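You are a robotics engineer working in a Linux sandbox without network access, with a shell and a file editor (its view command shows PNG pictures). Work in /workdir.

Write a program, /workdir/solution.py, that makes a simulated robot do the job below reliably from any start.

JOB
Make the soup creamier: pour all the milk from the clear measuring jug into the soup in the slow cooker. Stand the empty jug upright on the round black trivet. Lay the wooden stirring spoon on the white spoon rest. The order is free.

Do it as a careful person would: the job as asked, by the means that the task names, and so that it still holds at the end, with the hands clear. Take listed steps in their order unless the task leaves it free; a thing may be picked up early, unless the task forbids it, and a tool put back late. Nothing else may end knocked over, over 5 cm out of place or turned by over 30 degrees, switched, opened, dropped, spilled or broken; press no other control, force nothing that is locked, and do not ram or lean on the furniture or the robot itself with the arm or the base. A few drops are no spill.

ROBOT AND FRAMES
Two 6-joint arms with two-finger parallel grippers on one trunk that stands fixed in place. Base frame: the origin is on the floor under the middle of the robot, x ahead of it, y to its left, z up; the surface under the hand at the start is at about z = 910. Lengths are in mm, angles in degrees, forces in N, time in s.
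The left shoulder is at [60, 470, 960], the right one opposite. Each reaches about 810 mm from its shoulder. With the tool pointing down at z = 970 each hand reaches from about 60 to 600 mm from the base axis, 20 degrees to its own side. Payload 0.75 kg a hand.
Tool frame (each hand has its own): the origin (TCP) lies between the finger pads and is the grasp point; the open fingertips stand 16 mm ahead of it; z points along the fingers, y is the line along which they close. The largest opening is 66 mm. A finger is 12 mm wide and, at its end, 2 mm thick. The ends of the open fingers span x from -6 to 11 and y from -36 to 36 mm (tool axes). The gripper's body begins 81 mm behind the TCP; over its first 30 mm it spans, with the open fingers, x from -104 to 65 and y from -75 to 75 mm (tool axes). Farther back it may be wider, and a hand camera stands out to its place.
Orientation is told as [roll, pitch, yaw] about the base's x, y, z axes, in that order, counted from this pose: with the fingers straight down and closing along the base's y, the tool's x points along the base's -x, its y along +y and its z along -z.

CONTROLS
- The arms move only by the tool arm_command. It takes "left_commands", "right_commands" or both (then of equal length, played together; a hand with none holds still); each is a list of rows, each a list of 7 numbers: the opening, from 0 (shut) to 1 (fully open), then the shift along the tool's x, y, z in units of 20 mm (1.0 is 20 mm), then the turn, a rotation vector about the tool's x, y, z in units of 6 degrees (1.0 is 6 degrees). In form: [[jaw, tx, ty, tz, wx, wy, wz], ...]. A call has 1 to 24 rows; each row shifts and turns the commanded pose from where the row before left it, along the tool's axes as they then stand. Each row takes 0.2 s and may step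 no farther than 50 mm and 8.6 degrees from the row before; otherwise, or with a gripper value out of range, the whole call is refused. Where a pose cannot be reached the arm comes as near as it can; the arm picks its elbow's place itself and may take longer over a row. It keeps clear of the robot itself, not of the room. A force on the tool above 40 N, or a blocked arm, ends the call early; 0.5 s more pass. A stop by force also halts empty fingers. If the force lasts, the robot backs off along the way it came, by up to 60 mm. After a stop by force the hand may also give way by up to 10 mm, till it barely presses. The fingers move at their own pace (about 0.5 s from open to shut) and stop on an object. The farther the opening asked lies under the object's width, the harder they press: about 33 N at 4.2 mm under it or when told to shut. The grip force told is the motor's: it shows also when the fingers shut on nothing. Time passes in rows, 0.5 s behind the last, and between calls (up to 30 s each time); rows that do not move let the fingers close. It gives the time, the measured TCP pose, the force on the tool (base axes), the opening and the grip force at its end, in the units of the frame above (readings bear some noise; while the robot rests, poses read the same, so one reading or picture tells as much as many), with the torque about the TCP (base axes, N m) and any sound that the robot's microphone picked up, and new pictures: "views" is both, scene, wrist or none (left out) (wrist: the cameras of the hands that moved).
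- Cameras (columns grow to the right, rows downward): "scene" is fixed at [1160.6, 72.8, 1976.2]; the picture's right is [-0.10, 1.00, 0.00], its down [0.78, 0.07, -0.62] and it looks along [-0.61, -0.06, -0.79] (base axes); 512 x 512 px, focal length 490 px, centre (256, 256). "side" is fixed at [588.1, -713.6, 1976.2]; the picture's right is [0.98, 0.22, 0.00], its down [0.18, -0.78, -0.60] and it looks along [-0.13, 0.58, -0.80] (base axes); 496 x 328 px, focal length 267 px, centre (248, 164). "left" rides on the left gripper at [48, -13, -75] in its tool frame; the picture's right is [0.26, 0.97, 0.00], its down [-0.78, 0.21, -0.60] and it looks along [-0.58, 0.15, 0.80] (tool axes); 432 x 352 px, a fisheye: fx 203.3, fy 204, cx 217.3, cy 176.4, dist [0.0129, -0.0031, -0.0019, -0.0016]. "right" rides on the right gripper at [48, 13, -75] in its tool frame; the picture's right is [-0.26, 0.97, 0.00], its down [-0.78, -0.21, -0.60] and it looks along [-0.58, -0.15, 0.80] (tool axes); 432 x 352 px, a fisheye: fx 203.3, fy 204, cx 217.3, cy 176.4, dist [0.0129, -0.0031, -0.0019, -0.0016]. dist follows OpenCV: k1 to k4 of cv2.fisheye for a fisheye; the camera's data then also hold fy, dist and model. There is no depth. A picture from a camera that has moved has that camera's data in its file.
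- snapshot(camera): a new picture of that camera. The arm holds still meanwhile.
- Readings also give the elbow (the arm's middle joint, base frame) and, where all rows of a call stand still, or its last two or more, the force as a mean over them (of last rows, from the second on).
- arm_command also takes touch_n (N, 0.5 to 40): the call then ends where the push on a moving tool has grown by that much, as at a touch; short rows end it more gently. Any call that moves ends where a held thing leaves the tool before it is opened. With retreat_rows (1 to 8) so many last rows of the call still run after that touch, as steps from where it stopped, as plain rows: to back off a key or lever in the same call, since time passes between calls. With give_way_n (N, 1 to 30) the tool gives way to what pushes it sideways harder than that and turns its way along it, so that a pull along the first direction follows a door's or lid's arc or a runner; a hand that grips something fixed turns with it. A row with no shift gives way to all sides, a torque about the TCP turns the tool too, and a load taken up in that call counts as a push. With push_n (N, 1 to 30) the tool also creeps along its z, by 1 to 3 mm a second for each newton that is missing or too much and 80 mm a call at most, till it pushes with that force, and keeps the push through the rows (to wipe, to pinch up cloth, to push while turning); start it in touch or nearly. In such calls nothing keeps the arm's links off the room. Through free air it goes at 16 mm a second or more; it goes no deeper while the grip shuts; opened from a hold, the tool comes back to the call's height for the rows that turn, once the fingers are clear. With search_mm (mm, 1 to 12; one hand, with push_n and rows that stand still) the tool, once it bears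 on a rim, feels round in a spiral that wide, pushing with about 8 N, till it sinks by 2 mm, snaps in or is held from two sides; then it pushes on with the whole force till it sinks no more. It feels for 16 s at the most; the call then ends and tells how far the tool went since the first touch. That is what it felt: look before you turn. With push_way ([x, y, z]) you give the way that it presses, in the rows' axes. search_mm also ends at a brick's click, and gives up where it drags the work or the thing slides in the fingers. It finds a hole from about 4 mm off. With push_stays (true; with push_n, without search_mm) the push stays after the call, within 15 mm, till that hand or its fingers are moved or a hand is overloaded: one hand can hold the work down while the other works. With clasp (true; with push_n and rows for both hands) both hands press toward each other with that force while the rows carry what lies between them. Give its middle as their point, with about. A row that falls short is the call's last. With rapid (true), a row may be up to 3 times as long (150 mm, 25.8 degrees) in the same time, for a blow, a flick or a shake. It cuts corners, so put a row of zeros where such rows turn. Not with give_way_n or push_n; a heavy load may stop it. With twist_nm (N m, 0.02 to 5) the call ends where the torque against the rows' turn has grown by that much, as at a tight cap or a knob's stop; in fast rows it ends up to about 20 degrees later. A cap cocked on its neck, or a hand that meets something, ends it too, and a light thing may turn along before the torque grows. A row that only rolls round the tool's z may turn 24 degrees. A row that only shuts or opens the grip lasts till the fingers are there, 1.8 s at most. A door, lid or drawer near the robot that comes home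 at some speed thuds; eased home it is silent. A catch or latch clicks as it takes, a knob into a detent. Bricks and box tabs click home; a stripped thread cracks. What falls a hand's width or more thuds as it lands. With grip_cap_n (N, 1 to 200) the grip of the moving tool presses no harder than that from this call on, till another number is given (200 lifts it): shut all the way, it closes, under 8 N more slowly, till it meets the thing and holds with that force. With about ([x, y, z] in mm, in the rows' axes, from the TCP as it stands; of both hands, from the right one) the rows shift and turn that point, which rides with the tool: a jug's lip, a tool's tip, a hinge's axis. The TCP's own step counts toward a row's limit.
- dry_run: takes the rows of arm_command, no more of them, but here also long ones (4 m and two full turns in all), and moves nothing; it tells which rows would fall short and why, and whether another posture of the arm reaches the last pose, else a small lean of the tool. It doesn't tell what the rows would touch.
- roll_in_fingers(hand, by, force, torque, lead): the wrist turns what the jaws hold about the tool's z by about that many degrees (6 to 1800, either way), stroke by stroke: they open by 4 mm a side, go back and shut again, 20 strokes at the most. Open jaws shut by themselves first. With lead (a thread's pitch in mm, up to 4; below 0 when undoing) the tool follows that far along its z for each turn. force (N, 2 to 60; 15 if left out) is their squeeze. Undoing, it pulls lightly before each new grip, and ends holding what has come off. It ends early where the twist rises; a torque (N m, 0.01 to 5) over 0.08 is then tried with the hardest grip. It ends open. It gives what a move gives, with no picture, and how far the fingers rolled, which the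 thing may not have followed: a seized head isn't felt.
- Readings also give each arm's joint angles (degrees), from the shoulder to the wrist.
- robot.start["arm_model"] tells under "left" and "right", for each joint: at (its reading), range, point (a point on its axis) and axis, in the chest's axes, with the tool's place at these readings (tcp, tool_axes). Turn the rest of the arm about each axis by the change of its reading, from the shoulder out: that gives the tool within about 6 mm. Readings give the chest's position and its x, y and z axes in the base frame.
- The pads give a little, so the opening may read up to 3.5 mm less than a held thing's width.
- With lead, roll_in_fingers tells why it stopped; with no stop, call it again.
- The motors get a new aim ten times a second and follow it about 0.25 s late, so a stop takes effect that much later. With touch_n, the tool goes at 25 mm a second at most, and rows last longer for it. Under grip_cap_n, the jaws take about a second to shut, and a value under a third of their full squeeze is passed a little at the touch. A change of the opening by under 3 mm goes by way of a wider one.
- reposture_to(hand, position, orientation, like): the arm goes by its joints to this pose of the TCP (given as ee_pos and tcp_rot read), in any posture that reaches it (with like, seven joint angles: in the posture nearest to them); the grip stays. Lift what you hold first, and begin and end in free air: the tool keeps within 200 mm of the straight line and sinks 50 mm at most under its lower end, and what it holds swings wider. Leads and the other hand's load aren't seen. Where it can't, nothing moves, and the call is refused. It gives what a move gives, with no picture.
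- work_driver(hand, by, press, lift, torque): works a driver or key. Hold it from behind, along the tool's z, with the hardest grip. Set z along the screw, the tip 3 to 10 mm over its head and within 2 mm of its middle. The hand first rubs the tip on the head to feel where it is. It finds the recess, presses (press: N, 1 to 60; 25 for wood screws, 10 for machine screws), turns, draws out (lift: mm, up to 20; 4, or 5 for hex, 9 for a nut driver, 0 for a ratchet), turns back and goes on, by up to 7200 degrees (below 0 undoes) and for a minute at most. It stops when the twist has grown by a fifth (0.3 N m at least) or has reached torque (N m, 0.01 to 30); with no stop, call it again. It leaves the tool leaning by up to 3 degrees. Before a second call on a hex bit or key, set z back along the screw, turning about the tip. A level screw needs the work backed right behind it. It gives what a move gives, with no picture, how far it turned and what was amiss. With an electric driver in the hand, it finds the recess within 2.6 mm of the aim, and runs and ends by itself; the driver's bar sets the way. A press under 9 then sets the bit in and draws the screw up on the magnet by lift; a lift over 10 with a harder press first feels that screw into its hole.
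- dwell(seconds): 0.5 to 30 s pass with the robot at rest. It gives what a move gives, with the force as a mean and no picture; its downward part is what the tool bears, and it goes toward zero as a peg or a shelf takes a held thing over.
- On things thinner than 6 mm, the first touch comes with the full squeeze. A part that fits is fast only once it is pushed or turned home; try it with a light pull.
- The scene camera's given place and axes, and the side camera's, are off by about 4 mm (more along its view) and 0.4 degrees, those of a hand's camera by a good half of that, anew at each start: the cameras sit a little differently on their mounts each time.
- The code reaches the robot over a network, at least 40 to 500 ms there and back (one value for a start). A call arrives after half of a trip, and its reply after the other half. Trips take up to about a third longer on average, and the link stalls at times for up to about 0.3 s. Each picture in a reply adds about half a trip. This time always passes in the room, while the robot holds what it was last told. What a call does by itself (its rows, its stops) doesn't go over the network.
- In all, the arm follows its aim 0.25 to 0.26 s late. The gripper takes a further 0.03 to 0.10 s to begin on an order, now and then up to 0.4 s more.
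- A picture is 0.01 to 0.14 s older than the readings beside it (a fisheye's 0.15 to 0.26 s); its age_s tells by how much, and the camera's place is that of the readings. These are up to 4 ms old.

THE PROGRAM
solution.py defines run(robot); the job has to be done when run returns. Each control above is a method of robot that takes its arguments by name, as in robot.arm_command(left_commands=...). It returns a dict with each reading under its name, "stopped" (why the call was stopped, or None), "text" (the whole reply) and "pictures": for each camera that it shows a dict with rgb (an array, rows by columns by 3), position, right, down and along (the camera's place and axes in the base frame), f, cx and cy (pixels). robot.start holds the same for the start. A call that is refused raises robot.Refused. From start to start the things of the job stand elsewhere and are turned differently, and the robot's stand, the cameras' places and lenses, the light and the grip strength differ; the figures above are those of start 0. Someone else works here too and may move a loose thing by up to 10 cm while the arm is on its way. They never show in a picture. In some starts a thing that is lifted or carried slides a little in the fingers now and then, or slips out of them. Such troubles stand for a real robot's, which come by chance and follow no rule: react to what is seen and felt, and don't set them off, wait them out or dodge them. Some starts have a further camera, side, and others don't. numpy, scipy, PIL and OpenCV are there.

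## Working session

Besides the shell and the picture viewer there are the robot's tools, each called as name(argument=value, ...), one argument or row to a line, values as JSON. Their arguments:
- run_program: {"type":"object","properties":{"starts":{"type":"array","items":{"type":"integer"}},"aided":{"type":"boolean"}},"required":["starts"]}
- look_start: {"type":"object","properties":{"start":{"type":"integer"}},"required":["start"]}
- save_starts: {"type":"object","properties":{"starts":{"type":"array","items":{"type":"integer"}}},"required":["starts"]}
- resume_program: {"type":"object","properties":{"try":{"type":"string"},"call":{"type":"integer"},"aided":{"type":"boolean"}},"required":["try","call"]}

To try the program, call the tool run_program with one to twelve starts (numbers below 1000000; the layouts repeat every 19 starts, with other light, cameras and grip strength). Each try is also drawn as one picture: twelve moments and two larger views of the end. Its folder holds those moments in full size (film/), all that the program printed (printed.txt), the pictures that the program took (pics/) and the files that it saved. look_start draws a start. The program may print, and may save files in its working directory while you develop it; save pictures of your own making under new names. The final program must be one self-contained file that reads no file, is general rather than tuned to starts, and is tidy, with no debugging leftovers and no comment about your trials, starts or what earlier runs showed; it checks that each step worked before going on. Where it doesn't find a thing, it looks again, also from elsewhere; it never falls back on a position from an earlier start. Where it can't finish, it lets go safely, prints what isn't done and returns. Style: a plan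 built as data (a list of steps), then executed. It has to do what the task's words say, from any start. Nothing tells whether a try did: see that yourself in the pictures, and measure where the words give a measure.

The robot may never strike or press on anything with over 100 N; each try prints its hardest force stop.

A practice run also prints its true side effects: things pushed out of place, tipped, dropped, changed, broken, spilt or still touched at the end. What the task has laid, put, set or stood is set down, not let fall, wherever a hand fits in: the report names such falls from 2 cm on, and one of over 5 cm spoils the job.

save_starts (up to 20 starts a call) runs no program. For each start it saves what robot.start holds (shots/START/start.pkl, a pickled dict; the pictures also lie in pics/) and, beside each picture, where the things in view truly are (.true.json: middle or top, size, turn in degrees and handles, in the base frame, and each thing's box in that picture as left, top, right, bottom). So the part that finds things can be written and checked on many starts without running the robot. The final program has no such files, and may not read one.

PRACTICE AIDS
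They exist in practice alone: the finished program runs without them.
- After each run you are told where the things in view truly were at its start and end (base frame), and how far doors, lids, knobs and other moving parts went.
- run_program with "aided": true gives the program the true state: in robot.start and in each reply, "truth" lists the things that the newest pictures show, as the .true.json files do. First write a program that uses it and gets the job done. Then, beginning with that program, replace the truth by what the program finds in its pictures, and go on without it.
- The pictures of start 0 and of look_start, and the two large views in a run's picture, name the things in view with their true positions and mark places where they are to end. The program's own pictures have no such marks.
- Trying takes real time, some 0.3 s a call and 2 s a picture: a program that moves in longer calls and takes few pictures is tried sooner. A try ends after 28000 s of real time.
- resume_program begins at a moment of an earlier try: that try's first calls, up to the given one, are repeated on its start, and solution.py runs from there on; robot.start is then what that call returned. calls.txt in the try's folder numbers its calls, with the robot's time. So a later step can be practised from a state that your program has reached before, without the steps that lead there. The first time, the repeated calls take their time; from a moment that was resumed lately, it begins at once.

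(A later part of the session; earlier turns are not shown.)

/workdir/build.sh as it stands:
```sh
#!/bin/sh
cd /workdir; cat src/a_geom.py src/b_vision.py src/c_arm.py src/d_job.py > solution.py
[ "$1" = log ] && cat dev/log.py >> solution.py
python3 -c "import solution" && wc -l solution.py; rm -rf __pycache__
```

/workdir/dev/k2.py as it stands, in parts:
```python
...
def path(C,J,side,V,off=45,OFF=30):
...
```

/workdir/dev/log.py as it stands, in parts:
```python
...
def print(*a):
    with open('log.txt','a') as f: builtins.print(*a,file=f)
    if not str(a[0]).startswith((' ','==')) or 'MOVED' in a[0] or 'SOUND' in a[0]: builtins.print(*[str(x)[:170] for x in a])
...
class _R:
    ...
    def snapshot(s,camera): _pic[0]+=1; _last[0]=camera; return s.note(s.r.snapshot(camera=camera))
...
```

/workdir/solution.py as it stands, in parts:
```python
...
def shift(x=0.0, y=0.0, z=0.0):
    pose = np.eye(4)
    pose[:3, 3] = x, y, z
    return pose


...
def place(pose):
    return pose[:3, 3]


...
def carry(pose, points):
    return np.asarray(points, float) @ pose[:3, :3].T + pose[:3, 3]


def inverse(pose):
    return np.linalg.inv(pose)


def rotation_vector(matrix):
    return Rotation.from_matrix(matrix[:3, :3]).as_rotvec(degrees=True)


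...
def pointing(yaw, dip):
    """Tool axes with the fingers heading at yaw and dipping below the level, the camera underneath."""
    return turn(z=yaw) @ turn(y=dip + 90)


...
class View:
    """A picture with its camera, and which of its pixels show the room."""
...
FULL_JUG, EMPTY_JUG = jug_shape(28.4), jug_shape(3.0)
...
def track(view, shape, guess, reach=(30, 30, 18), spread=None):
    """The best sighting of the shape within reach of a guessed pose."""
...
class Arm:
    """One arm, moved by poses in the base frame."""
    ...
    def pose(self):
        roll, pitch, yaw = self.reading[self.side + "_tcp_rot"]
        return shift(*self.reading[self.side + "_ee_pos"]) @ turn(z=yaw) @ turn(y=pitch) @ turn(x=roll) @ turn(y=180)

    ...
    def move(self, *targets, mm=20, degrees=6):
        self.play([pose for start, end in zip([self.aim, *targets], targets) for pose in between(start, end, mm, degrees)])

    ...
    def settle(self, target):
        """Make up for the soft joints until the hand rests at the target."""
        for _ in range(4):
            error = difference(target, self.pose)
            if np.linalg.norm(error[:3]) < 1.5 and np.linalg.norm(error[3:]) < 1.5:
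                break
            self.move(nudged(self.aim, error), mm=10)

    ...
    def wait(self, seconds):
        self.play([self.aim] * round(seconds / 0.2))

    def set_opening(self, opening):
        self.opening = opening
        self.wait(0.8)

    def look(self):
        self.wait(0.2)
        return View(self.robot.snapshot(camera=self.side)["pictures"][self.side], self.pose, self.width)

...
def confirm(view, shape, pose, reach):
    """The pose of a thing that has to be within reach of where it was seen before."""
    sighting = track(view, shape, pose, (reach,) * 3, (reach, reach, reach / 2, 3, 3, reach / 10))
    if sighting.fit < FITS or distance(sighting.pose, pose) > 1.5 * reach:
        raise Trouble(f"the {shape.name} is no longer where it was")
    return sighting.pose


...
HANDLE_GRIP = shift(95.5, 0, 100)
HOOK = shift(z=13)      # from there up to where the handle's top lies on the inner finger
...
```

View /workdir/runs/042_start104/film.png

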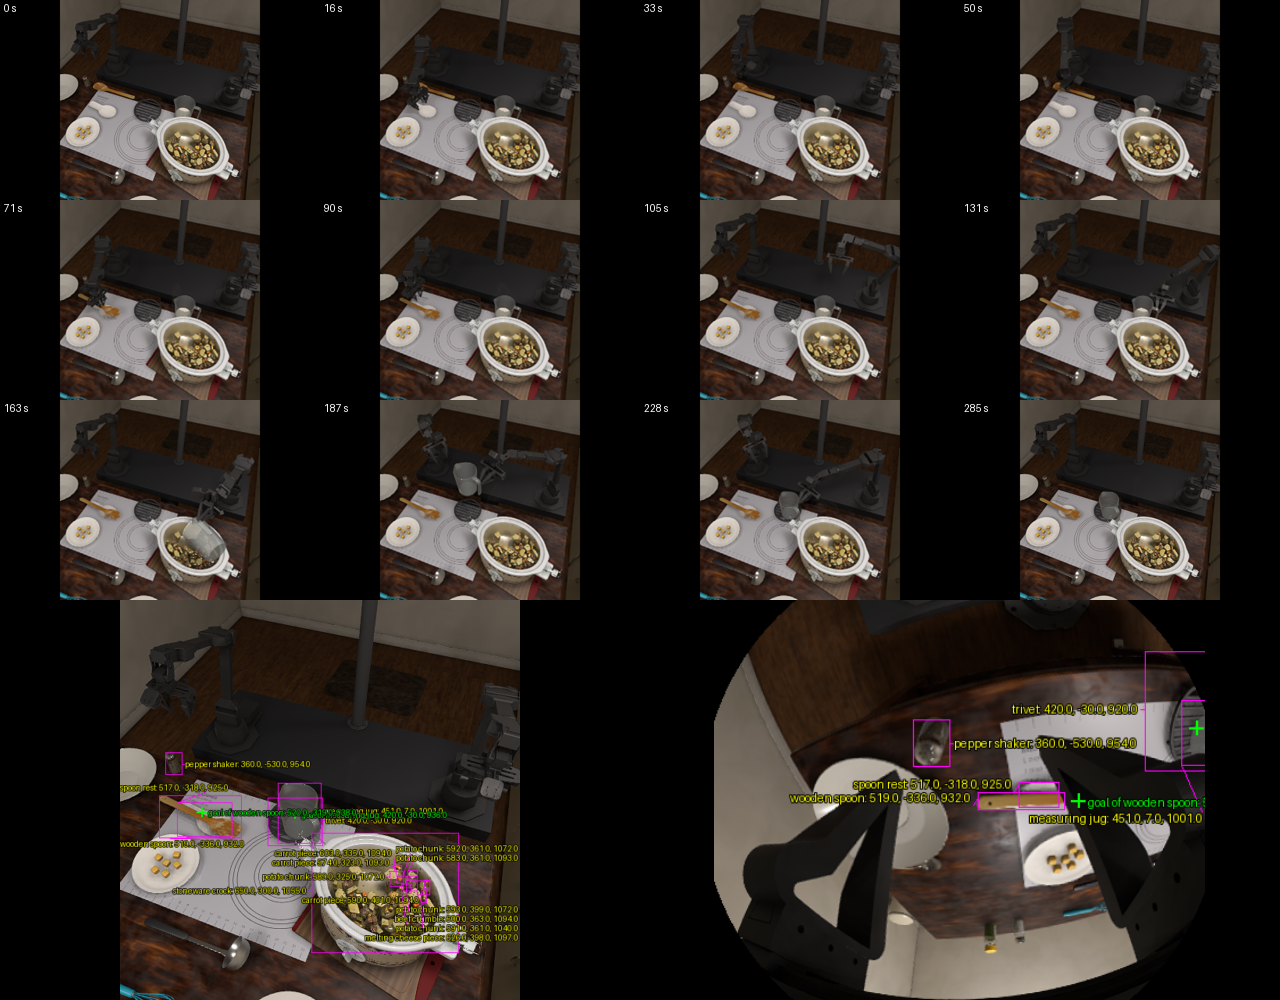

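```bash
cd /workdir; cat runs/042_start104/printed.txt; sed -n '105,180p' runs/042_start104/calls.txt | cut -c1-150 | paste - - - ; ls runs/042_start104/pics | grep png | tr '\n' ' '
```

```text
stand jug: the left arm did not get there: stopped in row 6 (left hand): the held thing left the tool; the commanded pose is now the measured one
Done: lay the spoon on the spoon rest.
Done: pour the milk into the soup and stand the jug on the trivet.
105 125.7 s arm_command	106 125.8 s snapshot	107 127.1 s arm_command
108 127.9 s arm_command	109 129.6 s arm_command	110 130.8 s arm_command
111 133.0 s arm_command	112 138.4 s arm_command	113 143.3 s arm_command
114 143.5 s snapshot	115 144.1 s snapshot	116 150.6 s arm_command
117 151.8 s arm_command	118 157.7 s arm_command	119 162.9 s arm_command
120 167.6 s arm_command	121 173.3 s arm_command	122 175.9 s arm_command
123 176.0 s snapshot	124 176.4 s snapshot	125 180.1 s arm_command
126 180.9 s arm_command	127 181.0 s snapshot	128 186.7 s arm_command
129 189.1 s arm_command	130 190.7 s arm_command	131 191.5 s arm_command
132 191.6 s snapshot	133 197.9 s arm_command	134 199.4 s arm_command
135 202.2 s arm_command	136 202.4 s snapshot	137 203.2 s snapshot
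138 206.0 s arm_command	139 210.0 s arm_command	140 210.1 s snapshot
141 210.5 s snapshot	142 214.2 s arm_command	143 215.0 s arm_command
144 215.1 s snapshot	145 218.4 s arm_command	146 220.0 s arm_command
147 220.9 s arm_command	148 221.0 s snapshot	149 227.8 s arm_command
150 228.6 s arm_command	151 228.8 s snapshot	152 236.2 s arm_command
153 237.0 s arm_command	154 237.1 s snapshot	155 243.3 s arm_command
156 244.1 s arm_command	157 244.2 s snapshot	158 251.8 s arm_command
159 252.6 s arm_command	160 252.7 s snapshot	161 258.2 s arm_command
162 259.1 s arm_command	163 260.7 s arm_command	164 261.8 s arm_command
165 262.6 s arm_command	166 264.9 s arm_command	167 266.5 s arm_command
168 271.0 s arm_command	169 271.9 s arm_command	170 272.7 s arm_command
171 272.8 s snapshot	172 278.5 s arm_command	173 281.3 s arm_command
174 282.1 s arm_command	175 282.2 s snapshot	176 285.0 s arm_command
000_left.png 000_right.png 000_scene.png 000_side.png 001_scene.png 002_side.png 006_right.png 011_right.png 016_right.png 018_scene.png 019_side.png 020_scene.png 021_side.png 025_right.png 030_right.png 034_right.png 055_right.png 059_scene.png 060_side.png 071_scene.png 072_side.png 092_right.png 095_scene.png 096_side.png 097_scene.png 098_side.png 102_left.png 110_left.png 115_left.png 119_left.png 125_left.png 135_scene.png 136_side.png 147_scene.png 148_side.png 151_right.png 157_right.png 162_scene.png 163_side.png 166_scene.png 167_side.png 170_right.png 174_right.png 178_right.png 181_right.png 185_right.png 188_right.png 201_right.png 205_right.png 
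```

```bash
cd /workdir && python3 - <<'EOF'
import cv2,numpy as np
d='runs/042_start104/pics/'
ims=[]
for n in ['157_right','170_right','174_right','178_right','181_right','185_right','188_right','201_right','166_scene']:
    im=cv2.imread(d+n+'.png'); im=cv2.resize(im,(432,352)) ; im=np.uint8(255*(im/255)**0.7); cv2.putText(im,n,(5,20),0,0.6,(0,255,255),2); ims.append(im)
cv2.imwrite('dev/c.png',np.vstack([np.hstack(ims[i:i+3]) for i in (0,3,6)]))
EOF
```

```text
(no output)
```

View /workdir/dev/c.png

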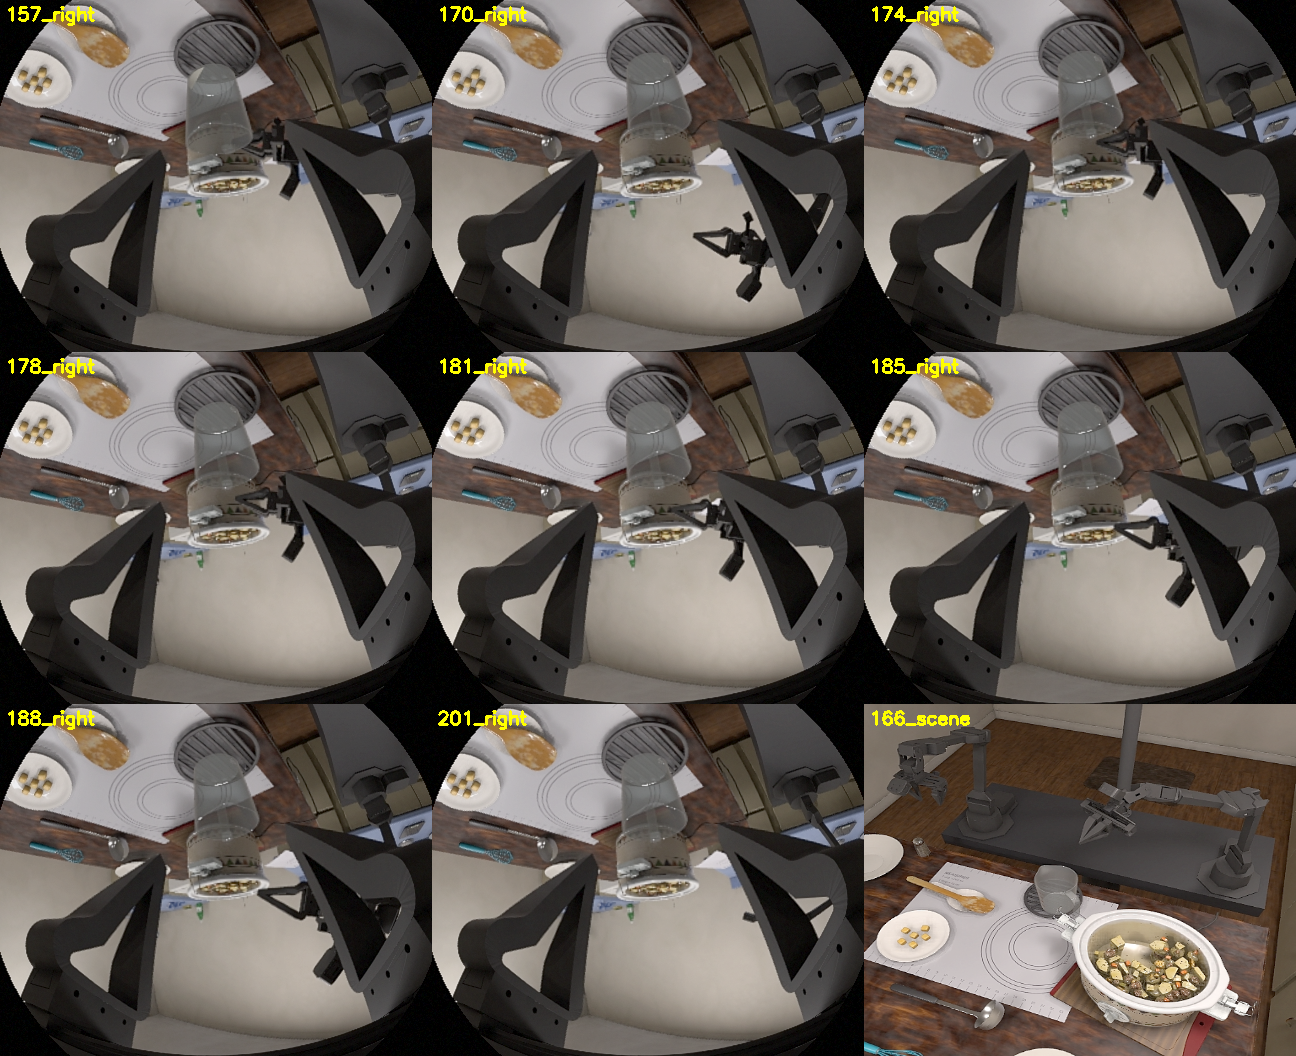

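```bash
cd /workdir && cp solution.py dev/final_v17.py && cat > dev/probe2.py <<'EOF'

# ======== probe: the true jug in the read hand frame
def run(robot):
    arm=Arm(robot,"left")
    t=[t for t in robot.snapshot(camera="scene")["truth"] if t["name"]=="measuring jug"][0]
    print(robot.start["time"], place(arm.pose).round(1), arm.width, round(arm.twist,2), t["centre"], t["yaw"], t["tilt"], t["foot_top_z"], "handle in tool", carry(inverse(arm.pose), t["handles"][0]).round(0), robot.start.get("stopped"))
    robot.snapshot(camera="left")
EOF
./build.sh && cat dev/probe2.py >> solution.py; python3 - <<'EOF'
import cv2,numpy as np
d='/workdir/runs/042_start104/pics/'
a=cv2.imread(d+'157_right.png')[30:190,160:320]; b=cv2.imread(d+'170_right.png')[30:190,160:320]
c=cv2.imread(d+'125_left.png'); 
ims=[cv2.resize(x,(560,560),interpolation=cv2.INTER_CUBIC) for x in (a,b)]+[cv2.resize(c,(687,560))]
cv2.imwrite('/workdir/dev/c.png',np.uint8(255*(np.hstack(ims)/255)**0.7))
EOF
```

```text
1125 solution.py
```

resume_program(
  try="runs/042_start104",
  call=132,
  aided=true,
)

```text
start 104: the program ran to its end; ended at 191 s after 2 calls; force stops 0; side effects: milk jug is still touched; milk jug does not stay where it was left; picture: runs/043_start104/film.png
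truly, at the start (base frame, mm): measuring jug middle [380.0, 215.0, 983.0], turned 90.0 degrees; stoneware crock middle [650.0, 300.0, 1055.0], turned 76.0 degrees; trivet middle [420.0, -30.0, 920.0], turned 90.0 degrees; wooden spoon middle [349.0, -322.0, 916.0], turned -91.0 degrees; spoon rest middle [517.0, -318.0, 925.0], turned 81.0 degrees; pepper shaker middle [360.0, -530.0, 954.0], turned 130.0 degrees; carrot piece middle [590.0, 401.0, 1094.0], turned 76.0 degrees; potato chunk middle [583.0, 361.0, 1093.0], turned 76.0 degrees; potato chunk middle [593.0, 399.0, 1072.0], turned 76.0 degrees; carrot piece middle [574.0, 323.0, 1093.0], turned 76.0 degrees; potato chunk middle [592.0, 361.0, 1072.0], turned 76.0 degrees; beef crumble middle [600.0, 363.0, 1094.0], turned 76.0 degrees; potato chunk middle [591.0, 361.0, 1040.0], turned 76.0 degrees; potato chunk middle [589.0, 325.0, 1072.0], turned 76.0 degrees; carrot piece middle [603.0, 335.0, 1094.0], turned 76.0 degrees; melting cheese piece middle [626.0, 398.0, 1097.0], turned 76.0 degrees
truly, at the end (base frame, mm): measuring jug middle [462.0, -3.0, 1037.0], turned 70.0 degrees; stoneware crock middle [650.0, 300.0, 1055.0], turned 76.0 degrees; trivet middle [420.0, -30.0, 920.0], turned 90.0 degrees; wooden spoon middle [519.0, -336.0, 932.0], turned 82.0 degrees; spoon rest middle [517.0, -318.0, 925.0], turned 81.0 degrees; left lid clip middle [602.0, 84.0, 1111.0], turned to 16.0 degrees (shut 90.0, open 16.0); potato chunk middle [620.0, 225.0, 1072.0], turned 76.0 degrees; potato chunk middle [618.0, 225.0, 1095.0], turned 76.0 degrees; potato chunk middle [621.0, 224.0, 1042.0], turned 76.0 degrees; potato chunk middle [620.0, 225.0, 1008.0], turned 76.0 degrees; potato chunk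 middle [669.0, 189.0, 1094.0], turned 76.0 degrees; potato chunk middle [664.0, 204.0, 1069.0], turned 76.0 degrees; potato chunk middle [665.0, 203.0, 1038.0], turned 76.0 degrees; beef crumble middle [661.0, 218.0, 1098.0], turned 76.0 degrees; potato chunk middle [664.0, 204.0, 1007.0], turned 76.0 degrees; potato chunk middle [674.0, 232.0, 1096.0], turned 76.0 degrees
truly, parts that move: left lid clip turns from 90 (shut) to 16 (open) degrees: 16 at the start, 16 to 16 on the way, 16 at the end; right lid clip turns from 90 (shut) to 16 (open) degrees: 16 at the start, 16 to 16 on the way, 16 at the end
190.3 [ 453.2   60.5 1084.3] 7.5 0.11 [462.0, -3.0, 1037.0] 70.0 2 [961.0, 1113.0] handle in tool [30. 26. 36.] None
```

resume_program(
  try="runs/042_start104",
  call=111,
  aided=true,
)

```text
start 104: the program ran to its end; ended at 132 s after 2 calls; force stops 0; side effects: milk jug is still touched; picture: runs/044_start104/film.png
truly, at the start (base frame, mm): measuring jug middle [380.0, 215.0, 983.0], turned 90.0 degrees; stoneware crock middle [650.0, 300.0, 1055.0], turned 76.0 degrees; trivet middle [420.0, -30.0, 920.0], turned 90.0 degrees; wooden spoon middle [349.0, -322.0, 916.0], turned -91.0 degrees; spoon rest middle [517.0, -318.0, 925.0], turned 81.0 degrees; pepper shaker middle [360.0, -530.0, 954.0], turned 130.0 degrees; carrot piece middle [590.0, 401.0, 1094.0], turned 76.0 degrees; potato chunk middle [583.0, 361.0, 1093.0], turned 76.0 degrees; potato chunk middle [593.0, 399.0, 1072.0], turned 76.0 degrees; carrot piece middle [574.0, 323.0, 1093.0], turned 76.0 degrees; potato chunk middle [592.0, 361.0, 1072.0], turned 76.0 degrees; beef crumble middle [600.0, 363.0, 1094.0], turned 76.0 degrees; potato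 chunk middle [591.0, 361.0, 1040.0], turned 76.0 degrees; potato chunk middle [589.0, 325.0, 1072.0], turned 76.0 degrees; carrot piece middle [603.0, 335.0, 1094.0], turned 76.0 degrees; melting cheese piece middle [626.0, 398.0, 1097.0], turned 76.0 degrees
truly, at the end (base frame, mm): measuring jug middle [385.0, 208.0, 1009.0], turned 87.0 degrees; stoneware crock middle [650.0, 300.0, 1055.0], turned 76.0 degrees; trivet middle [420.0, -30.0, 920.0], turned 90.0 degrees; wooden spoon middle [519.0, -336.0, 932.0], turned 82.0 degrees; spoon rest middle [517.0, -318.0, 925.0], turned 81.0 degrees; carrot piece middle [574.0, 323.0, 1093.0], turned 76.0 degrees; beef chunk middle [588.0, 326.0, 1044.0], turned 76.0 degrees; potato chunk middle [589.0, 325.0, 1072.0], turned 76.0 degrees; potato chunk middle [583.0, 361.0, 1093.0], turned 76.0 degrees; potato chunk middle [590.0, 324.0, 1010.0], turned 76.0 degrees; potato chunk middle [597.0, 313.0, 1094.0], turned 76.0 degrees; potato chunk middle [591.0, 361.0, 1040.0], turned 76.0 degrees; potato chunk middle [592.0, 361.0, 1072.0], turned 76.0 degrees; pepper shaker middle [360.0, -530.0, 954.0], turned 130.0 degrees; carrot piece middle [603.0, 335.0, 1094.0], turned 76.0 degrees; beef crumble middle [600.0, 363.0, 1094.0], turned 76.0 degrees
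truly, parts that move: left lid clip turns from 90 (shut) to 16 (open) degrees: 16 at the start, 16 to 16 on the way, 16 at the end
132.0 [ 371.6  266.5 1058. ] 9.8 0.36 [385.0, 208.0, 1009.0] 87.0 4 [930.0, 1087.0] handle in tool [32. 21. 26.] None
```

View /workdir/dev/c.png

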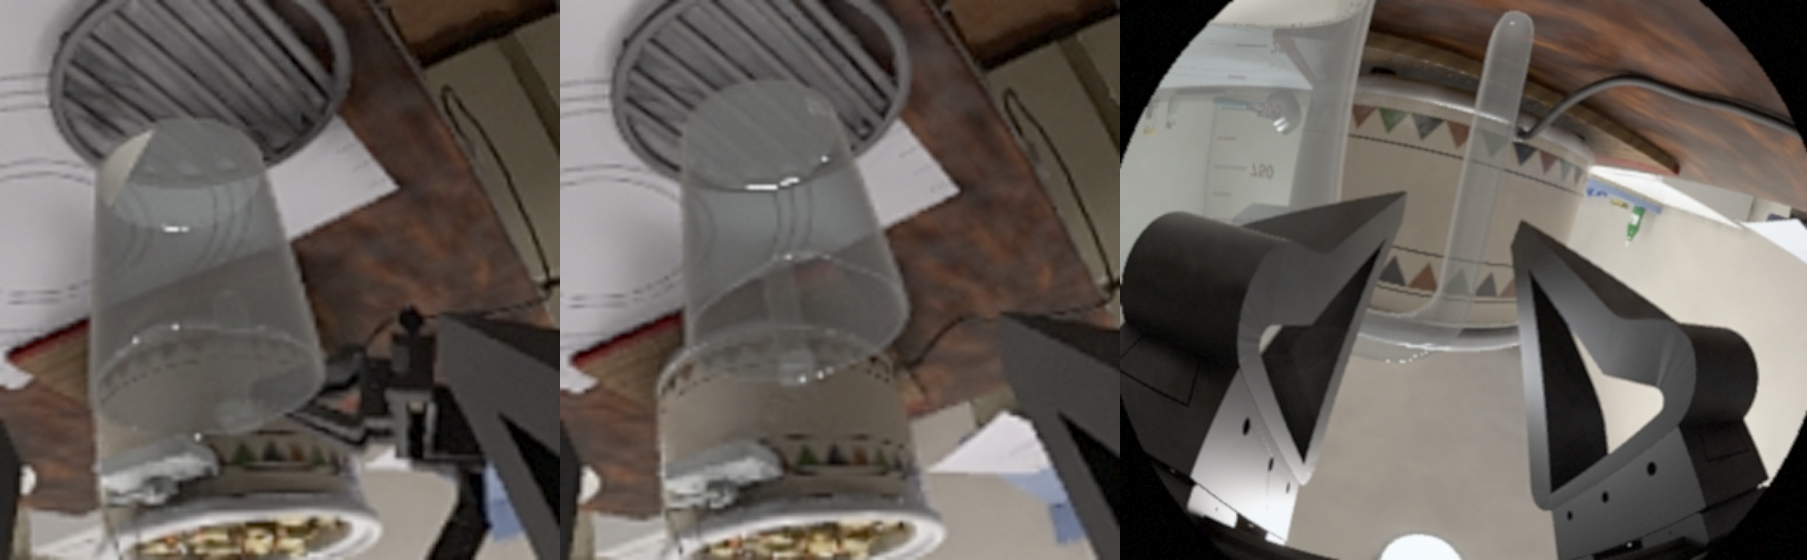

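```bash
cd /workdir && ls runs/043_start104/pics runs/044_start104/pics | tr '\n' ' '; python3 - <<'EOF'
import cv2,numpy as np,glob
ims=[cv2.resize(cv2.imread(sorted(glob.glob(f'/workdir/runs/{r}_start104/pics/*_left.png'))[-1]),None,fx=2,fy=2,interpolation=cv2.INTER_CUBIC) for r in ('044','043')]
cv2.imwrite('/workdir/dev/c.png',np.uint8(255*(np.hstack(ims)/255)**0.7))
EOF
```

```text
runs/043_start104/pics: 159_right.json 159_right.png 160_scene.json 160_scene.png 161_left.json 161_left.png  runs/044_start104/pics: 134_scene.json 134_scene.png 135_left.json 135_left.png 
```

View /workdir/dev/c.png

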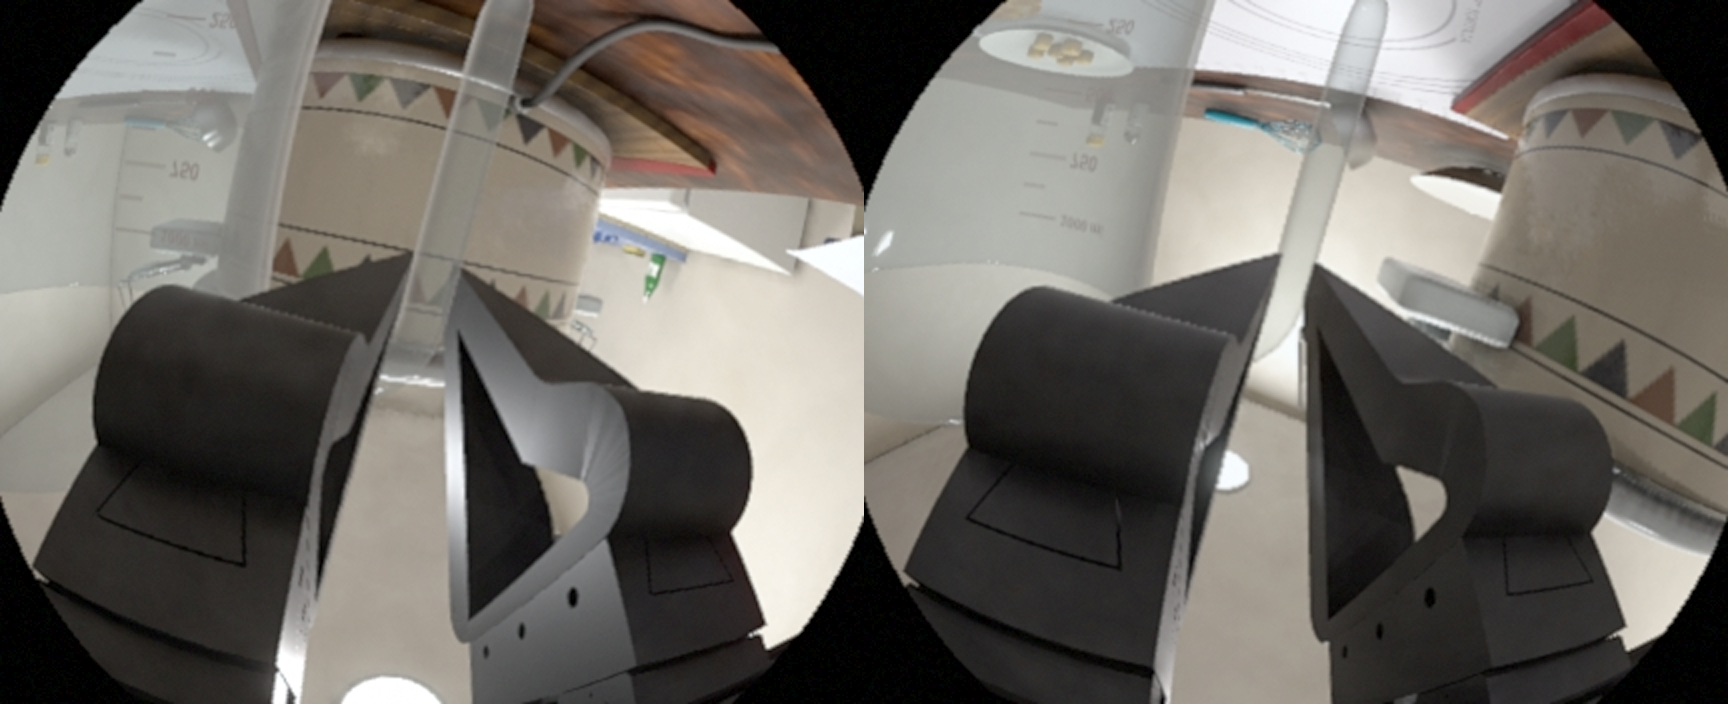

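```bash
cd /workdir && ./build.sh >/dev/null && cat runs/043_start104/pics/161_left.json | cut -c1-600; cat > dev/inhand.py <<'EOF'
import sys,json,glob; sys.path.insert(0,'/workdir')
from solution import *
np.set_printoptions(suppress=True,precision=1,linewidth=200)
def load(path):
    j=json.load(open(path[:-4]+'.json')); j=j.get('camera',j) if isinstance(j.get('camera'),dict) else j
    j['rgb']=cv2.imread(path)[...,::-1]; return j
CAM=np.eye(4); CAM[:3,3]=48,-13,-75; CAM[:3,:3]=np.array([[0.2588,0.9659,0],[-0.776,0.208,-0.596],[-0.576,0.154,0.803]]).T
def tool_of(p):
    C=np.eye(4); C[:3,3]=p['position']; C[:3,:3]=np.array([p['right'],p['down'],p['along']]).T
    return C@inverse(CAM)
if __name__=='__main__':
  for f,w,shape in (('runs/042_start104/pics/125_left.png',36,FULL_JUG),('runs/044_start104/pics/135_left.png',9.8,FULL_JUG),('runs/043_start104/pics/161_left.png',7.5,EMPTY_JUG)):
    p=load(f); T=tool_of(p); v=View(p,T,w)
    grip=(HOOK if w<30 else np.eye(4))@HANDLE_GRIP@pointing(-90,15)@shift(z=4)
    s=track(v,shape,T@inverse(grip),(24,24,15),(15,15,10,6,6,8))
    rel=inverse(T)@s.pose
    print(f,'fit %.2f shown %.2f'%(s.fit,s.shown),'handle pt in tool',carry(rel,(95.5,0,113)),'nominal',carry(inverse(grip),(95.5,0,113)),'rot',rotation_vector(grip@rel))
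EOF
OMP_NUM_THREADS=1 python3 dev/inhand.py
```

```text
{"position": [370.7, 84.5, 1057.4], "right": [0.3439, 0.9092, -0.2346], "down": [-0.2575, 0.3315, 0.9076], "along": [0.903, -0.2518, 0.3482], "f": 203.3, "cx": 217.3, "cy": 176.4, "fy": 204.0, "dist": [0.0129, -0.0031, -0.0019, -0.0016], "model": "fisheye", "age_s": 0.228}
runs/042_start104/pics/125_left.png fit 0.71 shown 0.35 handle pt in tool [-14.1  -0.6  -0. ] nominal [-12.6   0.   -7.4] rot [ 3.1  0.9 -0.3]
runs/044_start104/pics/135_left.png fit 0.65 shown 0.25 handle pt in tool [-3.2 -3.1  6.7] nominal [-0.  0. -4.] rot [ 4.  -1.6  1. ]
runs/043_start104/pics/161_left.png fit 0.67 shown 0.29 handle pt in tool [-3.1 -4.  20.5] nominal [-0.  0. -4.] rot [ 0.5 -3.1  1.7]
```

```bash
cd /workdir && grep -l "left the tool" runs/*/log.txt runs/*/printed.txt 2>/dev/null; grep -h "^   left.*left the tool" runs/*/log.txt | cut -c1-330; echo; grep -H "^   left .* w 0\.[0-9] " runs/*/log.txt | sed -e 's/q \[[^]]*\]//' -e 's/err \[[^]]*\]//' | cut -c1-220 | head -20; python3 - <<'EOF'
import pickle
d=pickle.load(open('/workdir/shots/0/start.pkl','rb'))
m=d['arm_model']['left']; print({k:m[k] for k in m})
EOF
```

```text
runs/016_start13/log.txt
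runs/019_start40/log.txt
runs/020_start46/log.txt
runs/021_start56/log.txt
runs/021_start63/log.txt
runs/010_start7/printed.txt
runs/012_start1/printed.txt
runs/012_start5/printed.txt
runs/019_start40/printed.txt
runs/042_start104/printed.txt

{'at': [-0.13, -19.27, 0.0, 90.75, 0.04, 108.85, -0.23], 'range': [[-175.0, 175.0], [-104.0, 70.0], [0.0, 0.0], [2.0, 178.0], [-175.0, 175.0], [-105.0, 126.0], [-175.0, 175.0]], 'point': [[60.0, 470.0, -48.0], [60.0, 470.0, 0.0], [60.0, 470.0, 0.0], [17.2, 469.9, 302.8], [206.9, 470.3, 366.4], [301.7, 470.6, 398.1], [301.1, 470.5, 293.4]], 'axis': [[0.0, 0.0, -1.0], [-0.0023, 1.0, 0.0], [0.0, 0.0, 0.0], [-0.0023, 1.0, 0.0], [-0.9482, -0.0022, -0.3176], [-0.0021, 1.0, -0.0006], [0.0058, 0.0006, 1.0]], 'slides': [False, False, False, False, False, False, False], 'tcp': [300.6, 470.4, 198.4], 'tool_axes': [[-1.0, 0.0011, 0.005], [0.0011, 1.0, -0.0006], [-0.005, -0.0006, -1.0]]}
```

```bash
cd /workdir && grep -h "left the tool" runs/010_start7/printed.txt runs/012_start1/printed.txt runs/012_start5/printed.txt runs/019_start40/printed.txt runs/016_start13/log.txt runs/019_start40/log.txt| cut -c1-260; echo; grep -H "left .* w [01]\.[0-9] " runs/*/log.txt runs/*/printed.txt | sed -e 's/q \[[^]]*\]//' -e 's/err \[[^]]*\]//' | cut -c1-220 | head -20
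```

```text
   left lower t 312 [ 380.1  233.9 1031.6] err [0. 0. 0.] F [-0.3, 2.8, -1.5] w 0.0 q [ 64.  -2. 127. -85.  67. 119.] stopped in row 1 (left hand): the held thing left the tool; the commanded pose is now the measured one  
   right move t 2288 [ 489.3 -142.1 1047.2] err [0. 0. 0.] F [-3.9, -2.7, -2.4] w 0.1 q [ 36.  49.  14.   5. 115.  33.] stopped in row 2 (right hand): the held thing left the tool; the commanded pose is now the measured one  
   right move t 2716 [ 496.4 -148.4 1047. ] err [0. 0. 0.] F [-0.2, 0.0, 1.0] w 0.1 q [ 36.  50.  12.   2. 115.  28.] stopped in row 1 (right hand): the held thing left the tool; the commanded pose is now the measured one  
   right move t 1346 [ 500.2 -197.8 1088.3] err [0. 0. 0.] F [2.9, 1.6, 1.0] w 0.1 q [ 31.  45.  13.   2. 120. -84.] stopped in row 2 (right hand): the held thing left the tool; the commanded pose is now the measured one  
   right move t 1544 [ 531.8 -179.2 1015.2] err [0. 0. 0.] F [25.5, 15.1, 5.1] w 0.0 q [ 32.  48.  22.  -2. 108. -77.] stopped in row 11 (right hand): the held thing left the tool; the commanded pose is now the measured one  
pick up spoon: the right arm did not get there: stopped in row 3 (right hand): the held thing left the tool; the commanded pose is now the measured one
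   right move t 58 [ 347.4 -265.1  983.7] err [0. 0. 0.] F [3.3, 3.5, 6.5] w 0.1 q [ 36.   2. 103.  -0.  77. 129.] stopped in row 9 (right hand): the held thing left the tool; the commanded pose is now the measured one  
   right move t 231 [ 513.  -440.4  952.5] err [0. 0. 0.] F [-8.0, -1.3, -3.8] tw -0.04 gf 24.1 w 0.0 q [  4.  19.  85.   0.  74. -80.] stopped in row 3 (right hand): the held thing left the tool; the commanded pose is now the measured one  
   right grasped t 231 [ 513.  -440.4  952.5] err [0. 0. 0.] F [-8.0, -1.3, -3.8] tw -0.04 gf 24.1 w 0.0 q [  4.  19.  85.   0.  74. -80.] stopped in row 3 (right hand): the held thing left the tool; the commanded pose is now the measured one  
pick up spoon: the right arm did not get there: stopped in row 3 (right hand): the held thing left the tool; the commanded pose is now the measured one

runs/015_start13/log.txt:   left move t 194 [ 270.1  -21.7 1112.7]  F [0.4, -1.9, 4.9] w 1.3   true [ 370.    15.8 1094. ] yaw 179.0 tilt 14 z [1000.0, 1188.0] 
runs/015_start13/log.txt:   left move t 202 [ 273.   -56.3 1056.4]  F [2.7, -3.2, 6.2] w 1.3   true [ 381.   -17.8 1039. ] yaw -179.0 tilt 3 z [961.0, 1116.0] 
runs/015_start13/log.txt:   left move t 208 [ 262.2  -67.4 1059.2]  F [1.2, -3.7, 5.8] w 1.3   true [ 371.   -28.8 1045. ] yaw -179.0 tilt 2 z [971.0, 1120.0] 
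runs/015_start13/log.txt:   left lower t 212 [ 262.3  -67.8 1055. ]  F [2.2, -3.5, 5.8] w 1.3   true [ 372.   -28.8 1041. ] yaw -179.0 tilt 2 z [966.0, 1116.0] 
runs/015_start13/log.txt:   left lower t 213 [ 262.2  -68.3 1050.9]  F [0.9, -3.0, 7.1] w 1.3   true [ 372.   -29.8 1037. ] yaw -179.0 tilt 2 z [962.0, 1111.0] 
runs/015_start13/log.txt:   left lower t 214 [ 261.8  -67.7 1047.3]  F [2.8, -3.8, 6.4] w 1.3   true [ 372.   -28.8 1033. ] yaw -179.0 tilt 2 z [959.0, 1108.0] 
runs/015_start13/log.txt:   left lower t 215 [ 261.6  -67.2 1043.1]  F [2.3, -2.4, 5.9] w 1.3   true [ 371.   -28.8 1029. ] yaw -179.0 tilt 2 z [954.0, 1104.0] 
runs/015_start13/log.txt:   left lower t 216 [ 261.5  -67.4 1038.8]  F [2.4, -2.9, 5.8] w 1.3   true [ 371.   -28.8 1025. ] yaw -179.0 tilt 2 z [950.0, 1099.0] 
runs/015_start13/log.txt:   left lower t 216 [ 261.2  -68.  1035.2]  F [1.9, -3.0, 6.7] w 1.3   true [ 371.   -28.8 1021. ] yaw -179.0 tilt 2 z [947.0, 1096.0] 
runs/015_start13/log.txt:   left lower t 217 [ 261.2  -68.4 1030.4]  F [1.9, -2.5, 5.0] w 1.3   true [ 372.   -28.8 1017. ] yaw -179.0 tilt 2 z [942.0, 1091.0] 
runs/015_start13/log.txt:   left lower t 218 [ 261.3  -68.5 1027. ]  F [1.8, -4.2, 5.9] w 1.3   true [ 372.   -29.8 1013. ] yaw -179.0 tilt 2 z [939.0, 1088.0] 
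runs/015_start13/log.txt:   left lower t 219 [ 260.9  -68.1 1022.9]  F [1.8, -3.4, 6.5] w 1.3   true [ 371.   -28.8 1009. ] yaw -179.0 tilt 2 z [934.0, 1083.0] 
runs/015_start13/log.txt:   left lower t 220 [ 260.5  -68.  1019.2]  F [1.3, -3.8, 6.3] w 1.3   true [ 371.   -28.8 1005. ] yaw -179.0 tilt 2 z [931.0, 1080.0] 
runs/015_start13/log.txt:   left lower t 221 [ 260.8  -68.2 1016.6]  F [0.9, -2.3, 6.2] w 1.3   true [ 372.   -28.8 1003. ] yaw -179.0 tilt 2 z [928.0, 1078.0] 
runs/015_start13/log.txt:   left lower t 222 [ 260.4  -68.6 1015.2]  F [1.8, -2.1, 6.7] w 1.3   true [ 372.   -29.8 1002. ] yaw -179.0 tilt 2 z [927.0, 1078.0] 
runs/015_start13/log.txt:   left lower t 223 [ 259.3  -68.7 1014.3]  F [1.3, -1.9, -2.7] w 1.3   true [ 371.   -29.8 1002. ] yaw -179.0 tilt 2 z [926.0, 1079.0] 
runs/016_start5/log.txt:   left move t 190 [ 292.1 -142.5 1105.7]  F [-1.1, 4.9, 1.5] w 1.3   true [ 393.9 -114.5 1091. ] yaw 174.0 tilt 15 z [1002.0, 1181.0] 
runs/016_start5/log.txt:   left move t 197 [ 271.3 -156.6 1062.9]  F [1.9, -3.6, 4.8] w 1.3   true [ 376.9 -130.2 1044. ] yaw 175.0 tilt 3 z [967.0, 1121.0] 
runs/016_start5/log.txt:   left lower t 201 [ 271.3 -156.9 1059. ]  F [1.9, -3.0, 4.6] w 1.3   true [ 376.9 -131.2 1040. ] yaw 175.0 tilt 3 z [963.0, 1117.0] 
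runs/016_start5/log.txt:   left lower t 202 [ 271.3 -157.3 1054.8]  F [1.8, -4.2, 5.4] w 1.3   true [ 376.9 -131.2 1036. ] yaw 175.0 tilt 3 z [959.0, 1113.0] 
```

```bash
cd /workdir && cat > dev/probe3.py <<'EOF'

# ======== probe: deeper grasp, slides
np.set_printoptions(suppress=True,precision=1,linewidth=200)
def run(robot):
    arm=Arm(robot,"left"); arm.opening=36
    g0=HANDLE_GRIP@pointing(-90,15)
    jug=confirm(arm.look(),FULL_JUG,arm.pose@inverse(g0@shift(z=4)),9)
    grip=HOOK@g0@shift(z=DEPTH)
    arm.opening=30
    arm.settle(shift(*(place(jug@grip)-place(arm.pose)))@arm.pose)
    arm.set_opening(0); arm.wait(0.6)
    def show():
        v=arm.look(); s=track(v,FULL_JUG,arm.pose@inverse(grip),(24,24,15),(15,15,10,6,6,8)); rel=inverse(arm.pose)@s.pose
        print(arm.reading["time"],arm.width,'fit %.2f shown %.2f'%(s.fit,s.shown),carry(rel,(95.5,0,113)),rotation_vector(grip@rel))
    show()
    arm.move(shift(z=40)@arm.aim,mm=5); arm.move(shift(z=230)@arm.aim,mm=10); show()
    for i in range(N):
        arm.move(shift(z=-180)@arm.aim,arm.aim,mm=15); show()
EOF
./build.sh && cat dev/probe3.py >> solution.py && echo 'DEPTH=12;N=12' >> solution.py
```

```text
1125 solution.py
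```

resume_program(
  try="runs/042_start104",
  call=106,
  aided=true,
)

```text
start 104: the program ran to its end; ended at 221 s after 47 calls; force stops 0; side effects: milk jug is still touched; picture: runs/045_start104/film.png
truly, at the start (base frame, mm): measuring jug middle [380.0, 215.0, 983.0], turned 90.0 degrees; stoneware crock middle [650.0, 300.0, 1055.0], turned 76.0 degrees; trivet middle [420.0, -30.0, 920.0], turned 90.0 degrees; wooden spoon middle [349.0, -322.0, 916.0], turned -91.0 degrees; spoon rest middle [517.0, -318.0, 925.0], turned 81.0 degrees; pepper shaker middle [360.0, -530.0, 954.0], turned 130.0 degrees; carrot piece middle [590.0, 401.0, 1094.0], turned 76.0 degrees; potato chunk middle [583.0, 361.0, 1093.0], turned 76.0 degrees; potato chunk middle [593.0, 399.0, 1072.0], turned 76.0 degrees; carrot piece middle [574.0, 323.0, 1093.0], turned 76.0 degrees; potato chunk middle [592.0, 361.0, 1072.0], turned 76.0 degrees; beef crumble middle [600.0, 363.0, 1094.0], turned 76.0 degrees; potato chunk middle [591.0, 361.0, 1040.0], turned 76.0 degrees; potato chunk middle [589.0, 325.0, 1072.0], turned 76.0 degrees; carrot piece middle [603.0, 335.0, 1094.0], turned 76.0 degrees; melting cheese piece middle [626.0, 398.0, 1097.0], turned 76.0 degrees
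truly, at the end (base frame, mm): measuring jug middle [413.0, 195.0, 1223.0], turned 91.0 degrees; stoneware crock middle [650.0, 300.0, 1055.0], turned 76.0 degrees; trivet middle [420.0, -30.0, 920.0], turned 90.0 degrees; wooden spoon middle [519.0, -336.0, 932.0], turned 82.0 degrees; spoon rest middle [517.0, -318.0, 925.0], turned 81.0 degrees; pepper shaker middle [360.0, -530.0, 954.0], turned 130.0 degrees; carrot piece middle [574.0, 323.0, 1093.0], turned 76.0 degrees; potato chunk middle [597.0, 313.0, 1094.0], turned 76.0 degrees; potato chunk middle [583.0, 361.0, 1093.0], turned 76.0 degrees; carrot piece middle [603.0, 335.0, 1094.0], turned 76.0 degrees; potato chunk middle [589.0, 325.0, 1072.0], turned 76.0 degrees; beef crumble middle [600.0, 363.0, 1094.0], turned 76.0 degrees; potato chunk middle [618.0, 225.0, 1095.0], turned 76.0 degrees; potato chunk middle [592.0, 361.0, 1072.0], turned 76.0 degrees; carrot piece middle [590.0, 401.0, 1094.0], turned 76.0 degrees; carrot piece middle [626.0, 344.0, 1094.0], turned 76.0 degrees
truly, parts that move: left lid clip turns from 90 (shut) to 16 (open) degrees: 16 at the start, 16 to 16 on the way, 16 at the end
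131.1 9.9 fit 0.57 shown 0.28 [-8.8 -2.9 -6.4] [-0.8  0.1 -2.6]
139.9 9.5 fit 0.63 shown 0.28 [-4.8 -4.8 -2.8] [-2.5 -4.   0.6]
146.6 9.5 fit 0.60 shown 0.32 [-13.4  -3.6   3. ] [ 8.5 -3.1  5.9]
153.3 9.5 fit 0.55 shown 0.32 [-9.7 -3.3  6.2] [ 4.9 -3.4  4.3]
160.1 9.5 fit 0.52 shown 0.32 [-10.4  -3.2   6. ] [ 5.2 -3.5  4.7]
166.9 9.5 fit 0.56 shown 0.32 [-11.7  -3.2   5.3] [ 5.8 -3.4  5. ]
173.6 9.4 fit 0.54 shown 0.29 [-5.7 -3.6  3.7] [ 1.9 -4.   5.4]
180.4 9.4 fit 0.69 shown 0.25 [ 0.3 -3.1  8.2] [-0.  -3.5 -1.2]
187.1 9.4 fit 0.57 shown 0.33 [-10.6  -3.4   9.5] [ 5.5 -3.   2.4]
193.8 9.4 fit 0.57 shown 0.33 [-11.1  -3.4   9.9] [ 5.4 -3.1  2.1]
200.7 9.4 fit 0.62 shown 0.33 [-11.5  -3.3   9.9] [ 5.6 -3.3  2. ]
207.4 9.4 fit 0.44 shown 0.34 [-18.   -0.6  13.7] [-2.5 -0.9 -8.3]
214.2 9.4 fit 0.43 shown 0.35 [-8.7 -2.6 13.3] [ 2.3 -1.8  0.3]
220.9 8.9 fit 0.40 shown 0.34 [-10.3  -1.7  14.4] [ 6.3 -0.8  1.2]
```

```bash
cd /workdir && ./build.sh && cat dev/probe3.py >> solution.py && echo 'DEPTH=20;N=12' >> solution.py
```

```text
1125 solution.py
```

resume_program(
  try="runs/042_start104",
  call=106,
  aided=true,
)

```text
start 104: the program ran to its end; ended at 223 s after 49 calls; force stops 0; side effects: milk jug is still touched; picture: runs/046_start104/film.png
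truly, at the start (base frame, mm): measuring jug middle [380.0, 215.0, 983.0], turned 90.0 degrees; stoneware crock middle [650.0, 300.0, 1055.0], turned 76.0 degrees; trivet middle [420.0, -30.0, 920.0], turned 90.0 degrees; wooden spoon middle [349.0, -322.0, 916.0], turned -91.0 degrees; spoon rest middle [517.0, -318.0, 925.0], turned 81.0 degrees; pepper shaker middle [360.0, -530.0, 954.0], turned 130.0 degrees; carrot piece middle [590.0, 401.0, 1094.0], turned 76.0 degrees; potato chunk middle [583.0, 361.0, 1093.0], turned 76.0 degrees; potato chunk middle [593.0, 399.0, 1072.0], turned 76.0 degrees; carrot piece middle [574.0, 323.0, 1093.0], turned 76.0 degrees; potato chunk middle [592.0, 361.0, 1072.0], turned 76.0 degrees; beef crumble middle [600.0, 363.0, 1094.0], turned 76.0 degrees; potato chunk middle [591.0, 361.0, 1040.0], turned 76.0 degrees; potato chunk middle [589.0, 325.0, 1072.0], turned 76.0 degrees; carrot piece middle [603.0, 335.0, 1094.0], turned 76.0 degrees; melting cheese piece middle [626.0, 398.0, 1097.0], turned 76.0 degrees
truly, at the end (base frame, mm): measuring jug middle [418.0, 196.0, 1224.0], turned 92.0 degrees; stoneware crock middle [650.0, 300.0, 1055.0], turned 76.0 degrees; trivet middle [420.0, -30.0, 920.0], turned 90.0 degrees; wooden spoon middle [519.0, -336.0, 932.0], turned 82.0 degrees; spoon rest middle [517.0, -318.0, 925.0], turned 81.0 degrees; pepper shaker middle [360.0, -530.0, 954.0], turned 130.0 degrees; carrot piece middle [574.0, 323.0, 1093.0], turned 76.0 degrees; potato chunk middle [597.0, 313.0, 1094.0], turned 76.0 degrees; potato chunk middle [583.0, 361.0, 1093.0], turned 76.0 degrees; carrot piece middle [603.0, 335.0, 1094.0], turned 76.0 degrees; potato chunk middle [589.0, 325.0, 1072.0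], turned 76.0 degrees; beef crumble middle [600.0, 363.0, 1094.0], turned 76.0 degrees; potato chunk middle [618.0, 225.0, 1095.0], turned 76.0 degrees; potato chunk middle [592.0, 361.0, 1072.0], turned 76.0 degrees; carrot piece middle [590.0, 401.0, 1094.0], turned 76.0 degrees; carrot piece middle [626.0, 344.0, 1094.0], turned 76.0 degrees
132.7 10.1 fit 0.66 shown 0.26 [-7.2 -3.5 -2.9] [ 1.5 -0.9 -3.5]
141.7 9.3 fit 0.62 shown 0.30 [-7.5 -4.3  3.2] [-1.5 -4.4 -1.7]
148.4 9.2 fit 0.56 shown 0.31 [-7.1 -4.2  4.1] [-1.9 -4.3 -2.2]
155.2 9.3 fit 0.56 shown 0.33 [-13.5  -3.    6.7] [ 5.5 -2.5  0.5]
162.0 9.3 fit 0.49 shown 0.33 [-11.   -3.    6.1] [ 1.9 -2.5 -2. ]
168.6 9.3 fit 0.59 shown 0.25 [ 2.2 -2.2 10.1] [-0.7 -2.2 -2.3]
175.3 9.3 fit 0.57 shown 0.31 [-6.2 -2.5  8.5] [-0.6 -3.2 -2.6]
182.1 9.3 fit 0.71 shown 0.25 [-1.  -3.5  5. ] [-0.2 -3.3  2.9]
188.8 9.2 fit 0.42 shown 0.35 [-16.7  -1.9   2.1] [ 0.7 -0.8  1.4]
195.5 9.2 fit 0.54 shown 0.33 [-9.8 -2.8 14.6] [ 1.2 -3.  -5.2]
202.2 9.2 fit 0.49 shown 0.32 [-9.  -2.3 14.6] [ 1.8 -2.4 -5.9]
209.0 9.2 fit 0.59 shown 0.32 [-10.6  -3.1  16.3] [ 5.  -2.6 -2.3]
215.8 9.2 fit 0.41 shown 0.34 [-12.9  -1.7   2.8] [-3.  -0.5 -1.7]
222.5 9.2 fit 0.48 shown 0.34 [-15.2  -2.3   3.1] [-1.3 -1.  -1. ]
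```

```bash
cd /workdir && cat > dev/probe4.py <<'EOF'

# ======== probe: how deep can the fingers go
np.set_printoptions(suppress=True,precision=1,linewidth=200)
def run(robot):
    arm=Arm(robot,"left"); arm.opening=OPEN
    p0=arm.pose
    def show(tag):
        t=[t for t in robot.snapshot(camera="left")["truth"] if t["name"]=="measuring jug"][0]
        print(tag,place(arm.pose),arm.width,t["centre"],t["yaw"],t["tilt"],t["foot_top_z"],t["handles"][0],'rel',np.array(t["handles"][0])-place(arm.pose))
    show('start')
    for tag,up,deep,opening in PATH:
        if opening!=arm.opening: arm.set_opening(opening); arm.wait(0.4)
        else: arm.settle(shift(z=up)@p0@shift(z=deep))
        show(f'up {up} deep {deep} open {opening}')
EOF
./build.sh && cat dev/probe4.py >> solution.py && echo 'OPEN=30;PATH=[(0,0,d,30) for d in (0,8,16,22,28)]+[(0,u,28,30) for u in (5,9,13,17)]+[(0,17,28,0)]' >> solution.py
```

```text
1125 solution.py
```

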